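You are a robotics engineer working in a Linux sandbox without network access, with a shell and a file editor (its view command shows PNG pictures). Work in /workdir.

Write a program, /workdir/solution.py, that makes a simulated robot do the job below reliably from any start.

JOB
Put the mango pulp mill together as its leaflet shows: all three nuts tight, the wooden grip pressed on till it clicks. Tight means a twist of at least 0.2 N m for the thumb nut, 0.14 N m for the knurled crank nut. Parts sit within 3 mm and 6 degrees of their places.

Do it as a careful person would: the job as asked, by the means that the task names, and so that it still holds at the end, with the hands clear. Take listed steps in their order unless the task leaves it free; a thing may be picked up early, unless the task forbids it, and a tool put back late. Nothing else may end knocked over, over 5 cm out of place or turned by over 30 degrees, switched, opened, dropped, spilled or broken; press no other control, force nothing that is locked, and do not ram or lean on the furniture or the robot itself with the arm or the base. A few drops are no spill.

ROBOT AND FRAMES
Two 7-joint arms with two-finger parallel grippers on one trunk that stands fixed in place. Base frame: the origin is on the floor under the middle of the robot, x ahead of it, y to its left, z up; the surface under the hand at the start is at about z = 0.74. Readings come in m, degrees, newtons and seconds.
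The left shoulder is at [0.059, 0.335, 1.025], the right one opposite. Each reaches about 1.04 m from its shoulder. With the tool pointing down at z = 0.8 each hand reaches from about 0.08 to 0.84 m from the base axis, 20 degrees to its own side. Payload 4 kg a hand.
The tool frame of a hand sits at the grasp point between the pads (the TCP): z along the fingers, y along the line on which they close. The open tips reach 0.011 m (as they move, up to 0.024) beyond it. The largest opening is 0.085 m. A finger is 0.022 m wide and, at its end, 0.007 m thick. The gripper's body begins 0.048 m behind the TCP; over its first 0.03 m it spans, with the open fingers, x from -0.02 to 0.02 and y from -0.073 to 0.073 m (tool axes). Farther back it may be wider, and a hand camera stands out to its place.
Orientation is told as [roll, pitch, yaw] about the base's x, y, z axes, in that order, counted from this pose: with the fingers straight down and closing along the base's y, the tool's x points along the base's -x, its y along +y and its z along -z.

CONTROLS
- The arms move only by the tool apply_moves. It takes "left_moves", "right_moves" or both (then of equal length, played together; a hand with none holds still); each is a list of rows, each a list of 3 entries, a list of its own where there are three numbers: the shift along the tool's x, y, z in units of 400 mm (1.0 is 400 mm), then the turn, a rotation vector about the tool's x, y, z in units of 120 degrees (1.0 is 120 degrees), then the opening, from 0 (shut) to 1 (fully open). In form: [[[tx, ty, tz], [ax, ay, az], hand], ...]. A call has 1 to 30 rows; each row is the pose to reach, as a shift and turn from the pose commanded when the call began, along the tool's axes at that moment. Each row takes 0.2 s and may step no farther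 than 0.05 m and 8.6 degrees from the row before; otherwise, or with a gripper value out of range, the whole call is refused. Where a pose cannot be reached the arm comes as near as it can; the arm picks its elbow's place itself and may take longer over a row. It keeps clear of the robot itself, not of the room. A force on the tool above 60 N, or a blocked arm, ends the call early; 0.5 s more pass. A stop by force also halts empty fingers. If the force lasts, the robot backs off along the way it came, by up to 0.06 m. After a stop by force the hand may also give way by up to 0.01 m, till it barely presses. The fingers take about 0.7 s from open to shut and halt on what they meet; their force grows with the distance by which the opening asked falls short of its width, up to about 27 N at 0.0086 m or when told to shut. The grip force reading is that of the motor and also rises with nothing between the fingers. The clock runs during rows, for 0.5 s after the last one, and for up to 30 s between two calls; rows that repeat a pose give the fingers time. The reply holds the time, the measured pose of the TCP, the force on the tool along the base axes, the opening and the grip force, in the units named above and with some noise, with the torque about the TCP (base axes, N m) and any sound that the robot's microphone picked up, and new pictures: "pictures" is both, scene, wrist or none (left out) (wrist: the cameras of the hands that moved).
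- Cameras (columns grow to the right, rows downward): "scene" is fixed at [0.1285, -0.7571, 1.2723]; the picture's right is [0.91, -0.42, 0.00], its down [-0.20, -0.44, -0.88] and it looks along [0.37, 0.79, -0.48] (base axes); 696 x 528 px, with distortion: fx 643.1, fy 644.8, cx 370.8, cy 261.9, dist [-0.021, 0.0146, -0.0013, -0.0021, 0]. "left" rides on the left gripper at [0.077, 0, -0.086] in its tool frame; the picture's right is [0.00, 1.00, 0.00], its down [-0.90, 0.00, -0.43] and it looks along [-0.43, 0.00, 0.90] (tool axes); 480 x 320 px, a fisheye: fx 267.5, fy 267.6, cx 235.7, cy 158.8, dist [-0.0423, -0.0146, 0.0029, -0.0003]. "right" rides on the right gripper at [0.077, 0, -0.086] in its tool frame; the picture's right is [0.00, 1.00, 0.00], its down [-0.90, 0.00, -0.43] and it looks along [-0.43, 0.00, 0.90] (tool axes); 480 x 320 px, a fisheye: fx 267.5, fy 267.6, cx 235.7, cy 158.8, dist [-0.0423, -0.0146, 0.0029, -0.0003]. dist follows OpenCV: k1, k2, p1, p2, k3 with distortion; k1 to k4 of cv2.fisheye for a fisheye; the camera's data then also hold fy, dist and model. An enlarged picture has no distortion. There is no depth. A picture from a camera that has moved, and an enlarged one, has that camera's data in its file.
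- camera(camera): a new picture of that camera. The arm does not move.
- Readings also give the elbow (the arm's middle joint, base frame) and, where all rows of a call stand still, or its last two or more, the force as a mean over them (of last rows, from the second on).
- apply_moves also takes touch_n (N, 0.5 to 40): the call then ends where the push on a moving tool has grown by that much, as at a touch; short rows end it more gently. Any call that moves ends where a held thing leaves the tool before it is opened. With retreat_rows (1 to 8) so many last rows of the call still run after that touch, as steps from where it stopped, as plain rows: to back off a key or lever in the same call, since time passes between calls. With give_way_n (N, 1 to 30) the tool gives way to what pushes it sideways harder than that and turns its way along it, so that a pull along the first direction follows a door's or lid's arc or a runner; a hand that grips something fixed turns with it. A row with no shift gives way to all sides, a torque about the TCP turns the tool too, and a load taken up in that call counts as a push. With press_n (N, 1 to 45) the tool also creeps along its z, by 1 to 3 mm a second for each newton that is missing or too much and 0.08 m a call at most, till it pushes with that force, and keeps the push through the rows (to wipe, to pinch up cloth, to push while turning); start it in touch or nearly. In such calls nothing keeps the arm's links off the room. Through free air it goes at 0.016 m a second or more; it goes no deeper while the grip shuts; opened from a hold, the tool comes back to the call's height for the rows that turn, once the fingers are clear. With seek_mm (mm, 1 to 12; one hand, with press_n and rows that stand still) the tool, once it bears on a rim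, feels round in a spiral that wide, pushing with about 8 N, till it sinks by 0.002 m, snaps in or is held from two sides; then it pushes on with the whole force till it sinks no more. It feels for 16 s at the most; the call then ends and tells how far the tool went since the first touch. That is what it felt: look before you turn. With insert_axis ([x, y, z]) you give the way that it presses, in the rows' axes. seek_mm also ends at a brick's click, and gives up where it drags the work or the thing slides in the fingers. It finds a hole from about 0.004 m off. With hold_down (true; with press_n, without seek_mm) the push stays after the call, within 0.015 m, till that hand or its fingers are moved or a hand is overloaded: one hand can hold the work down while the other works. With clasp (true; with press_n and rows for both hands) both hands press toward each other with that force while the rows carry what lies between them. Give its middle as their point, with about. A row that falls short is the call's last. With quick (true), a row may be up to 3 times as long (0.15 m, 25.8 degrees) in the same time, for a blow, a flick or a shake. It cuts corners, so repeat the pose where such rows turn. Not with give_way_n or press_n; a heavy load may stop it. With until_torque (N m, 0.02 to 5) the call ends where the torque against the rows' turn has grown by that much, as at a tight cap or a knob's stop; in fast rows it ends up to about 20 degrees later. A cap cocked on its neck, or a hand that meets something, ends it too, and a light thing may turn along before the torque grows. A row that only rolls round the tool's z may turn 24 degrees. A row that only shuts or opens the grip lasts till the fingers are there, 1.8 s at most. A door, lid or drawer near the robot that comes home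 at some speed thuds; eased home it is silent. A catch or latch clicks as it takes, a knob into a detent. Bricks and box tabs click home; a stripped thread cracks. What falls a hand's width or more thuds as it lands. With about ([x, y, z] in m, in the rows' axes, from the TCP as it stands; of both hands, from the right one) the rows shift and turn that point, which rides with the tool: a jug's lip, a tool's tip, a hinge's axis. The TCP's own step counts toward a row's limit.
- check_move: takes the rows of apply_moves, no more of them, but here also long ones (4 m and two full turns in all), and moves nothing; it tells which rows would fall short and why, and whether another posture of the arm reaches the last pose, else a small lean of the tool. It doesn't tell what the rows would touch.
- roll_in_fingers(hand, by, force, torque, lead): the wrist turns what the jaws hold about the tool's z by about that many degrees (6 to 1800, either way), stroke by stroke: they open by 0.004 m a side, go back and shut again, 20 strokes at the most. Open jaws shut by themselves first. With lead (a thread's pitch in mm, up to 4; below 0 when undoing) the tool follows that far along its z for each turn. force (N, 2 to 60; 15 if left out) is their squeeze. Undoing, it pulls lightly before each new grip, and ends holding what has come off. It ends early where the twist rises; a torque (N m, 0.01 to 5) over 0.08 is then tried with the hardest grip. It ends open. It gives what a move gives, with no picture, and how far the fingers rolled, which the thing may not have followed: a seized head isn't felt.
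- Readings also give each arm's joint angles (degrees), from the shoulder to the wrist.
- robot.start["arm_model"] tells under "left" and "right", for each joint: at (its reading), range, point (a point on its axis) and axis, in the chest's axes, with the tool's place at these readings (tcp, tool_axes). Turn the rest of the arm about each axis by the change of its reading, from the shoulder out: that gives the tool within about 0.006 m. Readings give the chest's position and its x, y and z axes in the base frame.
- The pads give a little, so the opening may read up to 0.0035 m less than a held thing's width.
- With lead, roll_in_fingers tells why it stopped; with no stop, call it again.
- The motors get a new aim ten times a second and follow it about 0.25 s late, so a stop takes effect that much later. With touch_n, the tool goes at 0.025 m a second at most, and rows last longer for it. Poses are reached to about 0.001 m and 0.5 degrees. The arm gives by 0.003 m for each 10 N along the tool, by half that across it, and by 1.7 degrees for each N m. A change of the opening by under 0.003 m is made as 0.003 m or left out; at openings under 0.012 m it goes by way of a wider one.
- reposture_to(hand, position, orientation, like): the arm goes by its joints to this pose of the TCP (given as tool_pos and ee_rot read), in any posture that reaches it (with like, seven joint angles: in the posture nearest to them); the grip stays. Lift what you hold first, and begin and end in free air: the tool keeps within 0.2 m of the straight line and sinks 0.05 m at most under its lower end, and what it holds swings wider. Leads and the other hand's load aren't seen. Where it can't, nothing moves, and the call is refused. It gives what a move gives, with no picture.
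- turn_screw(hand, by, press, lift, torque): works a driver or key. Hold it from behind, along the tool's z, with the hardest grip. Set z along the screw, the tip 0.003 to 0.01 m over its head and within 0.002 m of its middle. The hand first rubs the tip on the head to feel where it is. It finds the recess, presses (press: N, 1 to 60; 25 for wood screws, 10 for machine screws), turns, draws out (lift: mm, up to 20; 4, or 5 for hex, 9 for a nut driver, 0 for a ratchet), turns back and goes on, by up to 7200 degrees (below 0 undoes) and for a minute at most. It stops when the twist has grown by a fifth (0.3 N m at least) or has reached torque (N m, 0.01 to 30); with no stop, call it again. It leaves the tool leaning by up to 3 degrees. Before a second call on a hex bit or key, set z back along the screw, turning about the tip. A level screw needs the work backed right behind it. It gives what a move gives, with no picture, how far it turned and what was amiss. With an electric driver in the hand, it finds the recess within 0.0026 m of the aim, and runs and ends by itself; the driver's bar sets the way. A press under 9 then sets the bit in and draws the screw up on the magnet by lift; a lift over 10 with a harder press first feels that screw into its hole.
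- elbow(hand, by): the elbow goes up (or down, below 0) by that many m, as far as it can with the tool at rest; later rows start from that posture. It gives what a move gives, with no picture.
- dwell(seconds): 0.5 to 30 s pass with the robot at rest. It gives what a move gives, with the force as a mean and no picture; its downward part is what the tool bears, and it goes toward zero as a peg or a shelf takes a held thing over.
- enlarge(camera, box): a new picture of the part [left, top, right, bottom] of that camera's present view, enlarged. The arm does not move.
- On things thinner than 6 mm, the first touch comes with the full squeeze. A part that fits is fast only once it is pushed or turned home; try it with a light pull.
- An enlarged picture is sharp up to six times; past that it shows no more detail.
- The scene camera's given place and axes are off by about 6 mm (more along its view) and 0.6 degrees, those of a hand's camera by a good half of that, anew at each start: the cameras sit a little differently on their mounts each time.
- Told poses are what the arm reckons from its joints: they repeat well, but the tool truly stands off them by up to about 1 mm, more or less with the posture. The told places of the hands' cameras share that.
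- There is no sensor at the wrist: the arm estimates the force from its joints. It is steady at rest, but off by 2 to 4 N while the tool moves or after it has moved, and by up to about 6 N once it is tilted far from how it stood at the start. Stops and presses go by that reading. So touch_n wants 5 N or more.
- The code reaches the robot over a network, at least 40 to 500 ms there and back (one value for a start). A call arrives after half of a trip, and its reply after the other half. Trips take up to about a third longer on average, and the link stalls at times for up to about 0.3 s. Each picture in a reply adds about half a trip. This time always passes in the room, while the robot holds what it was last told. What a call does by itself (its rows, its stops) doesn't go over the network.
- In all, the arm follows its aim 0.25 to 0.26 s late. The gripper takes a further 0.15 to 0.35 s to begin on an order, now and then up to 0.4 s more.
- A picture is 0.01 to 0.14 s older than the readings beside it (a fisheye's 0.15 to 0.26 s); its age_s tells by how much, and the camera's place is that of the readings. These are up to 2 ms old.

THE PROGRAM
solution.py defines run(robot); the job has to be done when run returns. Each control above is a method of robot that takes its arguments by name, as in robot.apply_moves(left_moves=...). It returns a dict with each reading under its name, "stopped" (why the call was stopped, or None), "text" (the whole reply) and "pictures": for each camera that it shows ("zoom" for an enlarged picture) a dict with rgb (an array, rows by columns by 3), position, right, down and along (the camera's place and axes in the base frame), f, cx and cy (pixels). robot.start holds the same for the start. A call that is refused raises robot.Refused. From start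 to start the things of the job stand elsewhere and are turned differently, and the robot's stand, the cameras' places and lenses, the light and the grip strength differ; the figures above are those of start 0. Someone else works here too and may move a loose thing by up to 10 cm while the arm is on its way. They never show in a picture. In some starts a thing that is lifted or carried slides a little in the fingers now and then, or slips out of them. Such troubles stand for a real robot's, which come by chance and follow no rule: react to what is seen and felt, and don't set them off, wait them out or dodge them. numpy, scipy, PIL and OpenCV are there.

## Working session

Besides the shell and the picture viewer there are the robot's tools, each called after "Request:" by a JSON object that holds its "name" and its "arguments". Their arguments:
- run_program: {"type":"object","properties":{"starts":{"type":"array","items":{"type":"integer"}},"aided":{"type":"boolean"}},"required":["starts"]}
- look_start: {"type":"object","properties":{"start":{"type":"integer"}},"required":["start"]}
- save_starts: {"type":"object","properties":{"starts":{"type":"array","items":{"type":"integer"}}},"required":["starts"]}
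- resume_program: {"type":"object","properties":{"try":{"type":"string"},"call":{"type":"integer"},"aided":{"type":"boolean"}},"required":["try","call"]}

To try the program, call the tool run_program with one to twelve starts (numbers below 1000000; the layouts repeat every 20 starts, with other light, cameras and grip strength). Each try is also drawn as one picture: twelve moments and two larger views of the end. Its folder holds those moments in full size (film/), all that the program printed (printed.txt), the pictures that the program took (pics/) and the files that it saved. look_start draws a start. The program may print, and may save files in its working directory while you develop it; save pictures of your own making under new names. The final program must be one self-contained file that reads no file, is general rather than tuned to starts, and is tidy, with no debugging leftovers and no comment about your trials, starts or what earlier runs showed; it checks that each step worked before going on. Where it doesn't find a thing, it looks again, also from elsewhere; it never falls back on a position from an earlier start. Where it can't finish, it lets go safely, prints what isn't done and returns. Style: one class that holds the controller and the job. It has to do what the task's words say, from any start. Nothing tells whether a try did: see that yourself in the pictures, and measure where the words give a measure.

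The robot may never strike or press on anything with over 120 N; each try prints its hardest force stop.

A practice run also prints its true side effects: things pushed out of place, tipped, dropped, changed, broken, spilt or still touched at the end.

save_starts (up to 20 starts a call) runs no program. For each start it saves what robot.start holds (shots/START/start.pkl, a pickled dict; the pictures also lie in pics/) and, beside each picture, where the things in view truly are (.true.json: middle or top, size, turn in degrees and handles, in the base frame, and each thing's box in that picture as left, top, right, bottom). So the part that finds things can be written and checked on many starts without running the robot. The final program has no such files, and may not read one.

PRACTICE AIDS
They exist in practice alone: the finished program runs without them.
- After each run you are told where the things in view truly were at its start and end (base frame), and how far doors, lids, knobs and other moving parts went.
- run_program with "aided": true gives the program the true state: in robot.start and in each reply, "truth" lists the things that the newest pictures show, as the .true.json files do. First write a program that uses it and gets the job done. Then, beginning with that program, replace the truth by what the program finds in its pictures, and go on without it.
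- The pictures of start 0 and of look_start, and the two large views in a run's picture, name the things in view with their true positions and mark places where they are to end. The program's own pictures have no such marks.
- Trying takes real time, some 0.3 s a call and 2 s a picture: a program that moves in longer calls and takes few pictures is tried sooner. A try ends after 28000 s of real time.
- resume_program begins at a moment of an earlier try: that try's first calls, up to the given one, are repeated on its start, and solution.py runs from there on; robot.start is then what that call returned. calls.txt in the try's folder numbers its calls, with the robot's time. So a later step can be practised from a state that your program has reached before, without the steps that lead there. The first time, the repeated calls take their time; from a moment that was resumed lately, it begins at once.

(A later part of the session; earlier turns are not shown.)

```bash
cd /workdir; wc -l src/*.py; cat src/a_geom.py src/b_parts.py
```

```text
  413 src/a_geom.py
  262 src/b_parts.py
   33 src/c_eyes.py
  865 src/d_job.py
 1573 total
"""Puts the mango pulp mill together as its leaflet shows.

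Lengths are in mm and angles in degrees, except where the robot is spoken to.
Every part is found by fitting the edges of a solid model of it to a hand camera's picture.
"""
from contextlib import contextmanager, suppress
from functools import cached_property

import cv2
import numpy as np
from scipy.optimize import least_squares
from scipy.spatial.transform import Rotation

UP = np.array([0.0, 0.0, 1.0])
FINGERS_DOWN = np.diag([-1.0, 1.0, -1.0])


def wrap(angle, period=360.0):
    return (angle + period / 2) % period - period / 2


def unit(v):
    return v / (np.linalg.norm(v, axis=-1, keepdims=True) + 1e-12)


def polar(radius, angle, z=0.0):
    return np.array([radius * np.cos(np.radians(angle)), radius * np.sin(np.radians(angle)), z])


class Pose:
    """A rigid placement: axes R (columns) and origin p."""

    def __init__(self, p=(0, 0, 0), R=None):
        self.p = np.array(p, float)
        self.R = np.eye(3) if R is None else np.array(R, float)

    @staticmethod
    def upright(p, yaw=0.0):
        return Pose(p, Rotation.from_euler('z', yaw, degrees=True).as_matrix())

    @staticmethod
    def tool(p, yaw=0.0, pitch=0.0, roll=0.0):
        """A tool pose, its angles counted as the robot tells them."""
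        return Pose(p, Rotation.from_euler('xyz', [roll, pitch, yaw], degrees=True).as_matrix() @ FINGERS_DOWN)

    def __matmul__(self, other):
        return Pose(self(other.p), self.R @ other.R)

    def __call__(self, points):
        return np.asarray(points, float) @ self.R.T + self.p

    def inv(self):
        return Pose(-self.p @ self.R, self.R.T)

    def shifted(self, by):
        return Pose(self.p + by, self.R)

    def nudged(self, q, pivot=(0, 0, 0)):
        """Shifted by q[:3] along, and turned by q[3:] about, its own axes through pivot."""
        turn = Rotation.from_rotvec(q[3:6], degrees=True).as_matrix()
        return self @ Pose(np.add(q[:3], pivot) - turn @ pivot, turn)

    def spun(self, angle, centre):
        """Turned about the vertical through centre."""
        return Pose.upright(centre, angle) @ self.shifted(-np.asarray(centre, float))

    @property
    def yaw(self):
        """The heading of the y axis less a quarter turn, which serves for tools and parts alike."""
        return np.degrees(np.arctan2(-self.R[0, 1], self.R[1, 1]))

    @property
    def tilt(self):
        return np.degrees(np.arccos(np.clip(self.R[2, 2], -1, 1)))


def in_polygon(u, v, polygon):
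    inside = np.zeros(u.shape, bool)
    for (u0, v0), (u1, v1) in zip(polygon, np.roll(polygon, -1, 0)):
        if v0 != v1:
            inside ^= ((v0 > v) != (v1 > v)) & (u < u0 + (v - v0) * (u1 - u0) / (v1 - v0))
    return inside


def line_samples(a, b, outward, spacing=1.5, most=20):
    """Rows of point, tangent and outward direction along a straight edge."""
    a, b = np.asarray(a, float), np.asarray(b, float)
    n = int(np.clip(round(np.linalg.norm(b - a) / spacing), 1, most))
    points = a + ((np.arange(n) + 0.5) / n)[:, None] * (b - a)
    return np.hstack([points, np.tile(np.r_[unit(b - a), unit(np.asarray(outward, float))], (n, 1))])


class Lathe:
    """A solid of revolution about a vertical axis; its (radius, z) profile runs anticlockwise."""

    def __init__(self, profile, at=(0, 0)):
        self.profile = np.array(profile, float)
        self.at = np.array([*at, 0.0])
        reach, heights = self.profile[:, 0].max(), self.profile[:, 1]
        self.low = self.at + [-reach, -reach, heights.min()]
        self.high = self.at + [reach, reach, heights.max()]

    def shifted(self, by):
        return Lathe(self.profile + (0, by[2]), (self.at + by)[:2])

    def holds(self, points):
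        points = points - self.at
        return in_polygon(np.hypot(points[:, 0], points[:, 1]), points[:, 2], self.profile)

    @cached_property
    def skin(self):
        """Points spread over the surface."""
        rings = np.vstack([np.linspace(a, b, int(np.linalg.norm(b - a) / 9) + 2)
                           for a, b in zip(self.profile, self.profile[1:])])
        return self.at + [polar(r, angle, z) for r, z in np.unique(rings, axis=0)
                          for angle in np.linspace(0, 360, 4 * int(r / 4 + 2), endpoint=False)]

    def edges(self, eye):
        """Samples of the outlines and sharp creases that face the eye."""
        eye = eye - self.at
        step = np.roll(self.profile, -1, 0) - self.profile
        normals = unit(np.c_[step[:, 1], -step[:, 0]])
        rows = []
        for i, (r, z) in enumerate(self.profile):
            if r > 0:
                angle = np.linspace(0, 2 * np.pi, int(np.clip(r * 4, 20, 72)), endpoint=False)
                radial = np.c_[np.cos(angle), np.sin(angle), 0 * angle]
                points = r * radial + z * UP
                faces = [normals[k, 0] * radial + normals[k, 1] * UP for k in (i - 1, i)]
                front = [((eye - points) * face).sum(1) > 0 for face in faces]
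                convex = step[i - 1, 0] * step[i, 1] > step[i - 1, 1] * step[i, 0]
                sharp = normals[i - 1] @ normals[i] < 0.75
                keep = (convex & (front[0] != front[1])) | (sharp & front[0] & front[1])
                rows.append(np.c_[points, np.cross(UP, radial), unit(faces[0] + faces[1])][keep])
            (dr, dz), (nr, nz) = step[i], normals[i]
            if dz > 0.5:
                cosine = (r + dr * (eye[2] - z) / dz) / (np.hypot(*eye[:2]) + 1e-9)
                for side in (-1, 1) if abs(cosine) < 1 else ():
                    radial = polar(1, np.degrees(np.arctan2(eye[1], eye[0]) + side * np.arccos(cosine)))
                    rows.append(line_samples(r * radial + z * UP, (r + dr) * radial + (z + dz) * UP,
                                             nr * radial + nz * UP))
        rows = np.vstack(rows)
        rows[:, :3] += self.at
        return rows


class Prism:
    """A flat solid between two heights; its outline runs anticlockwise and its holes clockwise."""

    def __init__(self, outline, bottom, top, holes=()):
        self.loops = [np.array(loop, float) for loop in (outline, *holes)]
        self.low = np.r_[self.loops[0].min(0), bottom]
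        self.high = np.r_[self.loops[0].max(0), top]

    def shifted(self, by):
        outline, *holes = (loop + by[:2] for loop in self.loops)
        return Prism(outline, self.low[2] + by[2], self.high[2] + by[2], holes)

    def holds(self, points):
        return np.logical_xor.reduce([in_polygon(points[:, 0], points[:, 1], loop) for loop in self.loops])

    @cached_property
    def skin(self):
        loop = self.loops[0]
        rim = np.vstack([np.linspace(a, b, int(np.linalg.norm(b - a) / 7) + 1, endpoint=False)
                         for a, b in zip(loop, np.roll(loop, -1, 0))])
        return np.vstack([np.c_[rim, np.full(len(rim), z)] for z in (self.low[2], self.high[2])])

    def edges(self, eye):
        rows = []
        bottom, top = self.low[2], self.high[2]
        for loop in self.loops:
            ahead = np.roll(loop, -1, 0)
            normals = unit(np.c_[(ahead - loop)[:, 1], (loop - ahead)[:, 0], np.zeros(len(loop))])
            front = ((eye[:2] - loop) * normals[:, :2]).sum(1) > 0
            for i, (a, b) in enumerate(zip(loop, ahead)):
                for z, way in ((top, 1), (bottom, -1)):
                    if front[i] or (eye[2] - z) * way > 0:
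                        rows.append(line_samples([*a, z], [*b, z], normals[i] + way * UP, most=30))
                if front[i] != front[i - 1] and loop is self.loops[0]:
                    rows.append(line_samples([*a, bottom], [*a, top], normals[i] + normals[i - 1]))
        return np.vstack(rows)


def box(x0, x1, y0, y1, z0, z1, yaw=0.0):
    outline = Pose.upright((0, 0, 0), yaw)([(x0, y0, 0), (x1, y0, 0), (x1, y1, 0), (x0, y1, 0)])
    return Prism(outline[:, :2], z0, z1)


def hole(x, radius, sides=20, phase=0.0):
    return [polar(radius, phase - 360 * k / sides)[:2] + (x, 0) for k in range(sides)]


def corners(solids):
    return np.vstack([np.stack(np.meshgrid(*zip(solid.low, solid.high)), -1).reshape(-1, 3) for solid in solids])


def skin_of(bodies):
    """Points spread over bodies, a list of (solids, pose)."""
    return np.vstack([pose(solid.skin) for solids, pose in bodies for solid in solids])


def is_hidden(points, eye, bodies):
    """Which points are hidden from the eye by bodies."""
    distance = np.linalg.norm(eye - points, axis=1)
    steps = np.r_[np.arange(0.8, 20, 1.2), np.arange(20, 120, 2.5), np.arange(120, distance.max(initial=0), 4.5)]
    ahead = points[:, None] + steps[:, None] * unit(eye - points)[:, None]
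    clear = steps < distance[:, None] - 25
    hidden = np.zeros(len(points), bool)
    for solids, pose in bodies:
        local = pose.inv()(ahead)
        for solid in solids:
            rows, columns = np.nonzero(clear & (local > solid.low).all(2) & (local < solid.high).all(2))
            hidden[rows[solid.holds(local[rows, columns])]] = True
    return hidden


def visible_edges(solids, pose, eye, others=()):
    """Edge samples of solids at pose, in their own frame, that neither they nor others hide."""
    rows = np.vstack([solid.edges(pose.inv()(eye)) for solid in solids])
    return rows[~is_hidden(pose(rows[:, :3] + 0.35 * rows[:, 6:]), eye, [(solids, pose), *others])]


def tip_reach(opening):
    """How far the fingertips stand beyond the TCP at this opening."""
    return -30.4 + 0.97 * np.sqrt(57.15 ** 2 - (opening / 2 - 5) ** 2)


def gripper_solids(opening):
    tip, half = tip_reach(opening), opening / 2
    solids = [box(-16, 16, -38, 38, -120, -49)]
    for side in (-1, 1):
        for x, y0, y1, z0, z1 in ((12, -0.6, 9, tip - 38, tip + 0.8), (9, 6, 15, tip - 38, tip - 6),
                                  (15, 1, 24, tip - 50, tip - 36), (21, 2, 40, -120, tip - 50)):
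            solids.append(box(-x, x, *sorted((side * (half + y0), side * (half + y1))), z0, z1))
    return solids


CAMERA_AND_WRIST = [box(-58, 98, -25, 25, -300, -64), box(-45, 45, -45, 45, -300, -85)]


def clearance(tool, opening, points):
    """The least gap between the hand, with its camera and wrist, and some points; below 0, how deep they lie in it."""
    local = tool.inv()(points)
    local = local[(np.abs(local[:, :2]) < 115).all(1)]
    out = np.vstack([np.maximum(solid.low - local, local - solid.high) for solid in gripper_solids(opening) + CAMERA_AND_WRIST])
    return (np.linalg.norm(np.maximum(out, 0), axis=1) + np.minimum(out.max(1), 0)).min(initial=99)


def lowest_tip(tool, opening):
    return tool([(x, y, tip_reach(opening)) for x in (-11, 11) for y in (-opening / 2 - 7, opening / 2 + 7)])[:, 2].min()


def gripper_outline(opening):
    """Edge samples of the open pads and the palm as the hand's own camera sees them, in the tool frame."""
    tip, rows = tip_reach(opening), []
    for s in (-1, 1):
        y = s * opening / 2
        for a, b, outward, spacing in (((-11, y, tip - 33), (-11, y, tip - 6), (-1, 0, 0), 1.7),
                                       ((-6, y, tip), (6, y, tip), UP, 1.5),
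                                       ((9.86, y + s * 1.3, tip - 2), (9.86, y + s * 5.2, tip - 2), UP, 0.5),
                                       ((14.29, s * 8.3, -50.44), (14.29, s * 13.5, -50.44), UP, 0.5),
                                       ((14.29, s * 1.3, -52.08), (14.29, s * 6.2, -50.74), UP, 0.5),
                                       ((14.29, s * 14.43, -51), (14.29, s * 14.43, -52.3), (0, s, 0), 0.2)):
            rows.append(line_samples(a, b, outward, spacing))
    return np.vstack(rows)


class View:
    """An undistorted picture, the pose of the camera that took it, and the gripper that shows in it."""

    def __init__(self, picture, camera, tool, opening):
        self.rgb = picture['rgb'].astype(np.float32)
        self.f, self.centre = picture['f'], np.array([picture['cx'], picture['cy']])
        self.camera, self.tool = camera, tool
        self.gripper = (gripper_solids(opening), tool)
        self.smooth = {}

    def project(self, points):
        v = (points - self.camera.p) @ self.camera.R
        return v[..., :2] / np.maximum(v[..., 2:], 1) * self.f + self.centre

    def on_plane(self, pixels, z):
        rays = np.concatenate([(pixels - self.centre) / self.f, np.ones_like(pixels[..., :1])], -1) @ self.camera.R.T
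        return self.camera.p + rays * (z - self.camera.p[2]) / np.minimum(rays[..., 2:], -0.05)

    def along_sight(self, point, rise):
        """The shift that raises a point by rise and leaves it at its pixel."""
        sight = point - self.camera.p
        return sight * rise / sight[2]

    def shows(self, pixels, margin=3):
        return (pixels > margin).all(-1) & (pixels < np.array(self.rgb.shape[1::-1]) - 1 - margin).all(-1)

    def scale(self, point):
        """Pixels for each mm at this point."""
        return self.f / max(20.0, (point - self.camera.p) @ self.camera.R[:, 2])

    def colours(self, pixels, blur=0.8):
        if blur not in self.smooth:
            self.smooth[blur] = cv2.GaussianBlur(self.rgb, (0, 0), blur)
        flat = pixels.reshape(-1, 2).astype(np.float32)
        padded = np.resize(flat, (len(flat) // 1024 + 1, 1024, 2)) if len(flat) else np.zeros((1, 1, 2), np.float32)
        found = cv2.remap(self.smooth[blur], padded, None, cv2.INTER_LINEAR, borderMode=cv2.BORDER_REPLICATE)
        return found.reshape(-1, 3)[:len(flat)].reshape(*pixels.shape[:-1], 3)

    def lay(self, rows, pose):
        """Pixels of edge samples, and the edges' outward normals there."""
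        pixels = self.project(pose(rows[:, :3]))
        along = unit(self.project(pose(rows[:, :3] + 0.1 * rows[:, 3:6])) - pixels)
        normals = np.c_[-along[:, 1], along[:, 0]]
        outward = self.project(pose(rows[:, :3] + 0.1 * rows[:, 6:])) - pixels
        return pixels, normals * np.where((outward * normals).sum(1) < 0, -1, 1)[:, None]

    def contrast(self, pixels, normals, gap):
        """How clearly an edge runs across normals at these pixels, from 0 to 1."""
        blur = round(max(0.8, gap * 0.6), 1)
        across = np.c_[-normals[..., 1], normals[..., 0]]
        a, b, c, d = (self.colours(pixels + gap * way, blur) for way in (normals, -normals, across, -across))
        step = np.abs(a - b).mean(-1) - 0.7 * np.abs(c - d).mean(-1)
        return np.tanh(np.maximum(step, 0) / (0.1 * (a + b).mean(-1) + 3)) * self.shows(pixels)

    def nearest_edges(self, pixels, normals, reach):
        """Offsets along normals of the likeliest edge within reach of each pixel, and its weight."""
        offsets = np.arange(-np.ceil(reach) - 1, np.ceil(reach) + 1.1, 0.5)
        along = np.c_[-normals[:, 1], normals[:, 0]]
        line = pixels[:, None] + offsets[:, None] * normals[:, None]
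        profile = np.mean([self.colours(line + k * along[:, None]) for k in (-1.5, 0, 1.5)], 0)
< truncated lines 335-416 >
...+= step
            miss = miss + step @ slopes
        pose = prior.nudged(q, pivot)
    return Fit(pose, np.mean((np.abs(miss) < 1.8) & (weights > 0.25)), len(miss))


# The parts, each with its foot at z = 0, and the heights at which they sit in the stand.
TABLE, TRAY = 740.0, 744.0
POST_X, POST_TOP, STUD_TOP = 80.0, 165.0, 184.0
CUP_SEAT, HOPPER_SEAT, SIEVE_SEAT, PADDLE_SEAT = 14.0, 79.1, 109.6, 113.9
BRIDGE_TOP, CRANK_SEAT, CRANK_TOP = 173.0, 180.0, 189.0
HUB_TOP, SHOULDER, SHAFT_TOP = 26.5, 66.0, 86.0
PIN_X, PIN_LENGTH, COUNTERBORE = 50.0, 21.0, 5.0
PIN_FOOT = (PIN_X, 0.0, CRANK_TOP - CRANK_SEAT)
TOPPLED = 38.0  # a part that leans more than this is stood up before it is used
LEFT, RIGHT = 'left', 'right'
SIDE = {LEFT: 1, RIGHT: -1}


def stud(bottom, top, at=(0, 0)):
    return Lathe([(0, bottom), (3, bottom), (3, top - 1.6), (1.95, top), (0, top)], at)


def mirrored(half):
    return half + [(x, -y) for x, y in half[::-1]]


def green(r, g, b):
    return np.clip((g / (r + 4) - 1.15) * 5, 0, 1) * np.clip((g / (b + 1) - 0.85) * 8, 0, 1)


def red(r, g, b):
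    return np.clip((r / (g + 4) - 1.5) * 3, 0, 1) * np.clip((b / (g + 1) - 0.6) * 6, 0, 1)


def brass(r, g, b):
    return np.clip((g / (b + 4) - 1.7) * 2, 0, 1) * np.clip((g / (r + 1) - 0.62) * 10, 0, 1)


def brown(r, g, b):
    return np.clip((r / (g + 2) - 1.1) * 6, 0, 1) * np.clip((r / (b + 2) - 1.1) * 4, 0, 1)


def black(r, g, b):
    return np.clip((105 - np.maximum(r, g)) / 25, 0, 1) * np.clip((1.4 - np.maximum(r, g) / (np.minimum(r, b) + 3)) * 6, 0, 1)


def grey(r, g, b):
    return np.clip((1.45 - np.maximum(r, g) / (np.minimum(r, b) + 3)) * 4, 0, 1) * np.clip((g - 25) / 25, 0, 1)


def bored(radius, depth, profile):
    """A round part with a chamfered blind bore in its foot."""
    return [Lathe([(0, depth), (radius, depth), (radius, 1), (radius + 1, 0), *profile])]


class Part:
    """What a part looks like and how it is held.

    face is the height of the outline by which it is first spotted, colour rates a pixel as its own,
    and period is the turn after which it looks the same (0 for a round part). The hand's fingertips
    meet it at pinch, where it is width wide and its wall leans by lean. After a fall it may lie
    tipped about its y by one of lies, or about its x by one of rolls; it is then pinched at the
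    height waist, or by its pin, which is given as a place and a width.
    """

    def __init__(self, name, solids, face, colour, hand, pinch, width, period=0, lean=0.0, rest=TRAY,
                 lies=(), rolls=(), waist=0.0, pin=None):
        self.name, self.solids, self.face, self.colour, self.period = name, solids, face, colour, period
        self.hand, self.pinch, self.width, self.lean, self.rest = hand, np.array(pinch, float), width, lean, rest
        self.falls = [(0, tilt, 0) for tilt in lies] + [(tilt, 0, 0) for tilt in rolls]
        self.waist, self.girth = pin or (waist * UP, width)
        self.middle = face / 2 * UP
        self.height = max(solid.high[2] for solid in solids)
        self.radius = np.abs(corners(solids)[:, :2]).max()

    def lowest(self, pose):
        return skin_of([(self.solids, pose)])[:, 2].min()

    def across(self, pose):
        """How wide the part is where it is pinched at this pose."""
        return self.girth if pose.tilt > TOPPLED else self.width

    def laid(self, pose, place):
        """The part turned as at pose, with its middle over place and its lowest point at place's height."""
        return pose.shifted(place - np.r_[pose(self.middle)[:2], self.lowest(pose)])

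    def bearing(self, pose):
        """The heading that the tool has to keep to, one way round or the other, or None if any will do."""
        if TOPPLED < pose.tilt < 160:
            return np.degrees(np.arctan2(pose.R[1, 2], pose.R[0, 2]))
        return pose.yaw if self.period >= 180 and self.hand else None

    def grasp(self, pose, yaw, pitch=0.0):
        """The tool's pose that pinches the part at pose, near this yaw and leaning by pitch."""
        if self.bearing(pose) is not None:
            yaw += wrap(self.bearing(pose) - yaw, 180)
        if pose.tilt > TOPPLED:
            tips = Pose.tool(pose(self.waist), yaw, pitch).nudged([0, self.pinch[1], 4, 0, 0, 0])
        else:
            facing = pose.nudged([0, 0, 0, 0, 0, wrap(yaw - pose.yaw)])
            place = (pose if self.period == 360 else facing)(self.pinch)
            tips = Pose(place, facing.R) @ Pose.tool((0, 0, 0), 0, pitch, self.lean)
        tool = tips.nudged([0, 0, -tip_reach(self.across(pose)), 0, 0, 0])
        return tool.shifted(max(0, self.lowest(pose) + 0.8 - lowest_tip(tool, self.across(pose))) * UP)


STAND = Part('stand', [
    box(-99.3, 99.3, -59.3, 59.3, 6, 13.7), Lathe([(28.3, 14), (30.3, 14), (30.3, 19), (28.3, 19)]),
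    Lathe([(47.3, 99), (56, 99), (56, 107), (47.3, 107)]),
    *(Lathe([(0, 22), (7.4, 22), (7.4, POST_TOP), (0, POST_TOP)], (x, 0)) for x in (-POST_X, POST_X)),
    *(stud(POST_TOP, STUD_TOP, (x, 0)) for x in (-POST_X, POST_X))],
    13.7, green, None, (0, 51.6, 94), 8.7, period=180, rest=TABLE)
CUP = Part('cup', [Lathe([(0, 0), (25.9, 0), (29, 58), (25.9, 58), (23, 3), (0, 3)])],
           58, grey, LEFT, (0, 0, 48), 57.6, lies=(10, 87, 180), waist=40)
HOPPER = Part('hopper', [Lathe([(14, 0), (17, 0), (46, 19), (46, 27), (52, 27), (49.4, 39), (55, 70), (51.8, 70),
                                (44.9, 32), (44.9, 30.5), (39, 30.5), (39, 20)])],
              70, grey, LEFT, (0, 50.2, 52), 4.4, lean=-10, lies=(14, 31, 86), waist=60)
SIEVE = Part('sieve', [Lathe([(0, 0), (43.9, 0), (43.9, 3), (10, 3), (10, 17), (5.8, 17), (4, 14.5), (4, 3), (0, 3)])],
             3, grey, LEFT, (0, 0, 5.5), 19.8, lies=(8,))
PADDLE = Part('paddle', [
    Lathe([(0, 0), (1.5, 0), (3.6, 3), (3.6, 17), (12.9, 17), (12.9, HUB_TOP), (6, HUB_TOP), (6, SHOULDER - 0.7),
           (5.3, SHOULDER), (0, SHOULDER)]),
    Prism(hole(0, 4.65, 6, 30)[::-1], SHOULDER, 73.8), stud(73.8, SHAFT_TOP),
    *(box(12.3, 39.8, -1.9, 1.9, 0, 24.5, 120 * k) for k in range(3))],
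    24.5, red, LEFT, (0, 0, 36), 12, period=120, lies=(-10, 10, -107), waist=48)
SLEEVE = Part('sleeve', [Lathe([(6.6, 0), (11, 0), (11, 23), (7.8, 23), (6.6, 21)])],
              23, black, RIGHT, (0, 0, 8), 22, lies=(90,), waist=13)
BRIDGE = Part('bridge', [Prism(mirrored([(-95, -14), (95, -14)]), 0, 8,
                               [hole(-POST_X, 3.7), hole(0, 6.9), hole(POST_X, 3.7)])],
              8, green, RIGHT, (0, 0, 0.8), 28, period=180, rest=TRAY + 24, lies=(0, 10))
THUMB_NUT = Part('thumb nut', bored(3.2, 12, [(13.15, 0), (13.15, 11.4), (12.9, 14.4), (7, 17.5), (0, 18)]),
                 14.4, brass, RIGHT, (0, 0, 3), 26.6, lies=(90, 180), waist=8)
CRANK = Part('crank', [
    Prism(mirrored([(-11, -5), (-10.3, -8), (-8.2, -10.2), (-5, -11), (11, -11), (53.5, -8.3), (57, -7), (59.3, -4.3),
                    (60, -1.5)]), 0, 9, [hole(0, 5.04, 6, 30)]),
    Lathe([(0, 9), (4, 9), (4, 29), (3, 30), (0, 30)], (PIN_X, 0))],
    9, grey, RIGHT, (2, 0, 1.5), 23, period=360, lies=(-9, 9), rolls=(-90, 90), pin=((PIN_X, 0, 23), 8))
CRANK_NUT = Part('crank nut', bored(3.2, 12, [(10.6, 0), (10.6, 10.5), (10.3, 13.5), (6, 16.5), (0, 17)]),
                 13.7, black, RIGHT, (0, 0, 3), 21.8, lies=(90, 180), waist=8)
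GRIP = Part('grip', bored(4.3, 21, [(9.1, 0), (13.45, 22.5), (13.2, 29.4), (7, 33.5), (0, 34)]),
            29.4, brown, RIGHT, (0, 0, 14), 26.8, lies=(79, 180), waist=24)
PARTS = [CUP, HOPPER, SIEVE, PADDLE, SLEEVE, BRIDGE, THUMB_NUT, THUMB_NUT, CRANK, CRANK_NUT, GRIP]
FRAME = [STAND, HOPPER, BRIDGE, THUMB_NUT]
LOOK_ALIKE = [SLEEVE, CRANK_NUT, GRIP]
STUD_END = [stud(-10.5, 0)]
BRIDGE_RESTS = [box(x - 4, x + 4, -20, 20, -24, 0) for x in (-55, 55)]


def oddness(image, window):
    """How far each cell of a top view differs from the ground about it, from 0 to 1."""
    change = np.log((image + 8) / (cv2.medianBlur(image.astype(np.uint8), 2 * int(window) + 1) + np.float32(8)))
    shade = change.mean(2)
    return np.clip(np.linalg.norm(change - shade[..., None], axis=2) / 0.1 + np.abs(shade) / 0.6 - 0.4, 0, 1)


def match_outline(part, field, tint, odd, cell):
    """How well the standing part matches at each cell of a top view, and at which yaw."""
    edges = np.vstack([solid.edges(1e5 * UP) for solid in part.solids])
    edges = edges[(np.abs(edges[:, 2] - part.face) < 2.5) & (np.abs(edges[:, 5]) < 0.1)]
    half = int(np.linalg.norm(edges[:, :2], axis=1).max() / cell) + 2
    ticks = np.arange(-half, half + 1) * cell
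    patch = np.stack([*np.meshgrid(ticks, ticks), np.full((len(ticks),) * 2, part.face - 1.0)], -1).reshape(-1, 3)
    best, best_yaw = np.zeros_like(tint), np.zeros_like(tint)
    for yaw in np.arange(0, part.period or 1, np.degrees(2 / half)):
        turn = Pose.upright((0, 0, 0), yaw)
        column, row = np.round(turn(edges[:, :3])[:, :2] / cell).astype(int).T + half
        double = 2 * (np.arctan2(edges[:, 4], edges[:, 3]) + np.radians(yaw + 90))
        score = 0
        for k, wave in enumerate((np.cos, np.sin)):
            kernel = np.zeros((len(ticks),) * 2, np.float32)
            np.add.at(kernel, (row, column), wave(double) / len(edges))
            score = score + cv2.filter2D(field[..., k], -1, kernel, borderType=cv2.BORDER_CONSTANT)
        local = turn.inv()(patch)
        body = np.any([s.holds(local) & (s.low[2] < part.face - 1 < s.high[2]) for s in part.solids], 0)
        kernel = (body / body.sum()).reshape(len(ticks), -1).astype(np.float32)
        score = score * cv2.filter2D(tint * (0.3 + 0.7 * odd), -1, kernel, borderType=cv2.BORDER_CONSTANT)
        best_yaw[score > best] = yaw
        best = np.maximum(best, score)
    return best, best_yaw


def match_blot(part, field, tint, odd, cell):
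    """How clearly a blot of the part's colour, with edges all round it, shows at each cell of a top view."""
    size = min(part.radius, 40) / cell
    edges = cv2.GaussianBlur(np.linalg.norm(field, axis=2), (0, 0), 0.7 * size)
    straight = np.linalg.norm(cv2.GaussianBlur(field, (0, 0), 0.7 * size), axis=2)
    return 20 * cv2.GaussianBlur(tint * odd, (0, 0), 0.4 * size) * (edges - straight), np.zeros_like(tint)


def spot(view, part, taken=(), match=match_outline, doubtful=None):
    """The likeliest places of part on the table in a wide view, best first.

    taken lists bodies to pass over. Places for which doubtful is true count only where little hides the table's wood.
    """
    cell, height = max(1.5, part.radius / 30), part.rest + part.face
    rows, columns = view.rgb.shape[:2]
    frame = view.on_plane(np.array([(0, 0), (0, rows), (columns, 0), (columns, rows)]), height)
    xs, ys = (np.arange(max(frame[:, k].min(), low), min(frame[:, k].max(), high), cell)
              for k, (low, high) in enumerate(((150, 900), (-650, 650))))
    grid = np.stack([*np.meshgrid(xs, ys), np.full((len(ys), len(xs)), height)], -1)
    pixels = view.project(grid)
    image = view.colours(pixels, max(0.5, round(0.4 * cell * view.scale(view.on_plane(view.centre, TABLE)), 1)))
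    usable = view.shows(pixels)
    for solids, pose in [*taken, *(([solid], view.tool) for solid in view.gripper[0])]:
        outline = (view.on_plane(view.project(pose(corners(solids))), height)[:, :2] - (xs[0], ys[0])) / cell
        usable &= cv2.fillConvexPoly(np.zeros(usable.shape, np.uint8), cv2.convexHull(outline.astype(np.int32)), 1) == 0
    gx, gy = (cv2.Sobel(image, cv2.CV_32F, *order, scale=1 / 8) for order in ((1, 0), (0, 1)))
    field = np.stack([(gx * gx - gy * gy).sum(2), (2 * gx * gy).sum(2)], -1)
    strength = (np.linalg.norm(field, axis=2) + 1e-6) ** 0.5
    field *= (usable * np.tanh(strength / (0.04 * image.mean(2) + 2)) / strength ** 2)[..., None].astype(np.float32)
    tint = (part.colour(*np.moveaxis(image, 2, 0)) * usable).astype(np.float32)
    score, yaws = match(part, field, tint, oddness(image, min(2.5 * part.radius, 160) / cell), cell)
    if doubtful:
        covered = cv2.medianBlur(np.uint8(image[..., 0] < 1.45 * image[..., 2]), 2 * int(25 / cell) + 1)
        bulky = cv2.distanceTransform(covered, cv2.DIST_L2, 3) * cell > 24
        score[doubtful(grid) & (cv2.distanceTransform(np.uint8(~bulky), cv2.DIST_L2, 3) * cell < 50)] = 0
    places, least = [], max(0.1, 0.4 * score.max())
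    while len(places) < 4 and score.max() > least:
        row, column = np.unravel_index(score.argmax(), score.shape)
        places.append(Pose.upright((xs[column], ys[row], part.rest), yaws[row, column]))
        cv2.circle(score, (int(column), int(row)), int(max(18, 0.8 * part.radius) / cell), 0, -1)
    return places


def fit_standing(view, part, pose, span, others):
    near = slide_search(view, part.solids, pose, span, others, turns=np.arange(-6, 7, 2) if part.period else [0])
    return fit_edges([view], part.solids, near, [3, 3, 2, 0, 0, 3 * bool(part.period)], others)


def fit_fallen(view, part, pose, span, others):
    """The best fit of the part within span of pose, among the ways in which it can stand or lie."""
    place = np.r_[pose(part.middle)[:2], part.lowest(pose)]
    step = np.clip(np.degrees(5 / max(part.radius, part.height / 2)), 3, 15)
    standing = fit_standing(view, part, part.laid(Pose.upright((0, 0, 0), pose.yaw), place), span, others)
    fits = []
    for fall in part.falls:
        laid = part.laid(Pose().nudged([0, 0, 0, *fall]), place)
        for turns in np.array_split(np.arange(0, 360, step), 2) if 180 not in fall else [[0]]:
            near = slide_search(view, part.solids, laid, span, others, turns=turns, centre=place)
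            fits.append(fit_edges([view], part.solids, near, [2, 2, 2, 6, 6, 6 * bool(part.period)], others,
                                  pivot=part.middle, reaches=(4, 2.5, 1.6, 1.0, 0.6, 0.4)))
        if 180 in fall and fits[-1].support > 0.6 and shows_bore(view, fits[-1].pose):
            return fits[-1]
    best = max(fits, key=lambda fit: fit.support)
    return best if best.support > standing.support + 0.06 else standing


def shows_bore(view, pose):
    """Whether the middle of the part's foot is darker than the ring about it."""
    middle, ring = (view.colours(view.project(pose([polar(radius, angle) for angle in range(0, 360, 30)]))).mean()
                    for radius in (1.2, 5.6))
    return middle < 0.72 * ring


def lettering(view, stand, bodies):
    """How much more white shows on the plate by the stand's -y edge than by its +y edge."""
    strip = np.stack(np.meshgrid(np.arange(-35, 36), np.arange(45, 53), [14.0]), -1).reshape(-1, 3)
    white = []
    for side in (-1, 1):
        points = stand(strip * [1, side, 1])
        pixels = view.project(points)
        seen = view.shows(pixels) & ~is_hidden(points, view.camera.p, [view.gripper, *bodies])
        r, g, _ = view.colours(pixels[seen]).T
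        white.append(np.mean(r > 0.8 * g) - 0.12 if len(r) > 60 else 0.0)
    return white[0] - white[1]
```

```bash
cd /workdir; cat src/c_eyes.py
```

```text
def camera_pose(picture):
    """The camera's pose as a picture tells it."""
    u, _, v = np.linalg.svd(np.array([picture['right'], picture['down'], picture['along']]).T)
    return Pose(np.array(picture['position']) * 1000, u @ v)


def fit_mount(picture, mount, opening):
    """Where a hand camera truly sits on its tool, from a picture of the open gripper; mount is the told place."""
    view = View(picture, mount, Pose(), opening)
    rows = gripper_outline(opening)
    pixels, normals = view.lay(rows, Pose())
    shifts = np.stack(np.meshgrid(*[np.arange(-8, 8.1, 0.8)] * 3), -1).reshape(-1, 3)
    trial = view.project(rows[::2, :3] - shifts[:, None])
    outside, inside = (view.colours(trial + way * normals[::2], 1.5).mean(-1) + 3 for way in (4, -4))
    q = np.r_[shifts[np.tanh(2 * np.log(outside / inside)).mean(1).argmax()] @ mount.R, np.zeros(4)]

    def misses(values):
        view.camera = mount.nudged(values)
        return ((view.project(rows[:, :3]) - found) * normals).sum(1) + values[6]

    for reach in (8, 5, 3, 2.5):
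        view.camera = mount.nudged(q)
        pixels, normals = view.lay(rows, Pose())
        offsets = np.arange(-reach - 0.5, reach + 0.6, 0.25)
        profile = view.colours(pixels[:, None] + offsets[:, None] * normals[:, None]).mean(-1)
        rise = np.maximum(profile[:, 4:] - profile[:, :-4], 0) + 1e-3
        peak = np.maximum(rise - 0.6 * rise.max(1, keepdims=True), 0)
        found = pixels + (peak @ offsets[2:-2] / peak.sum(1))[:, None] * normals
        weight = np.minimum(1, rise.max(1) / 8)
        q = least_squares(lambda v: np.r_[misses(v) * weight / 0.3, v / [3, 3, 3, 0.35, 0.35, 0.35, 0.15]], q, loss='soft_l1').x
    return Fit(mount.nudged(q), np.mean((np.abs(misses(q)) < 0.8) & (weight > 0.4)), len(rows))
```

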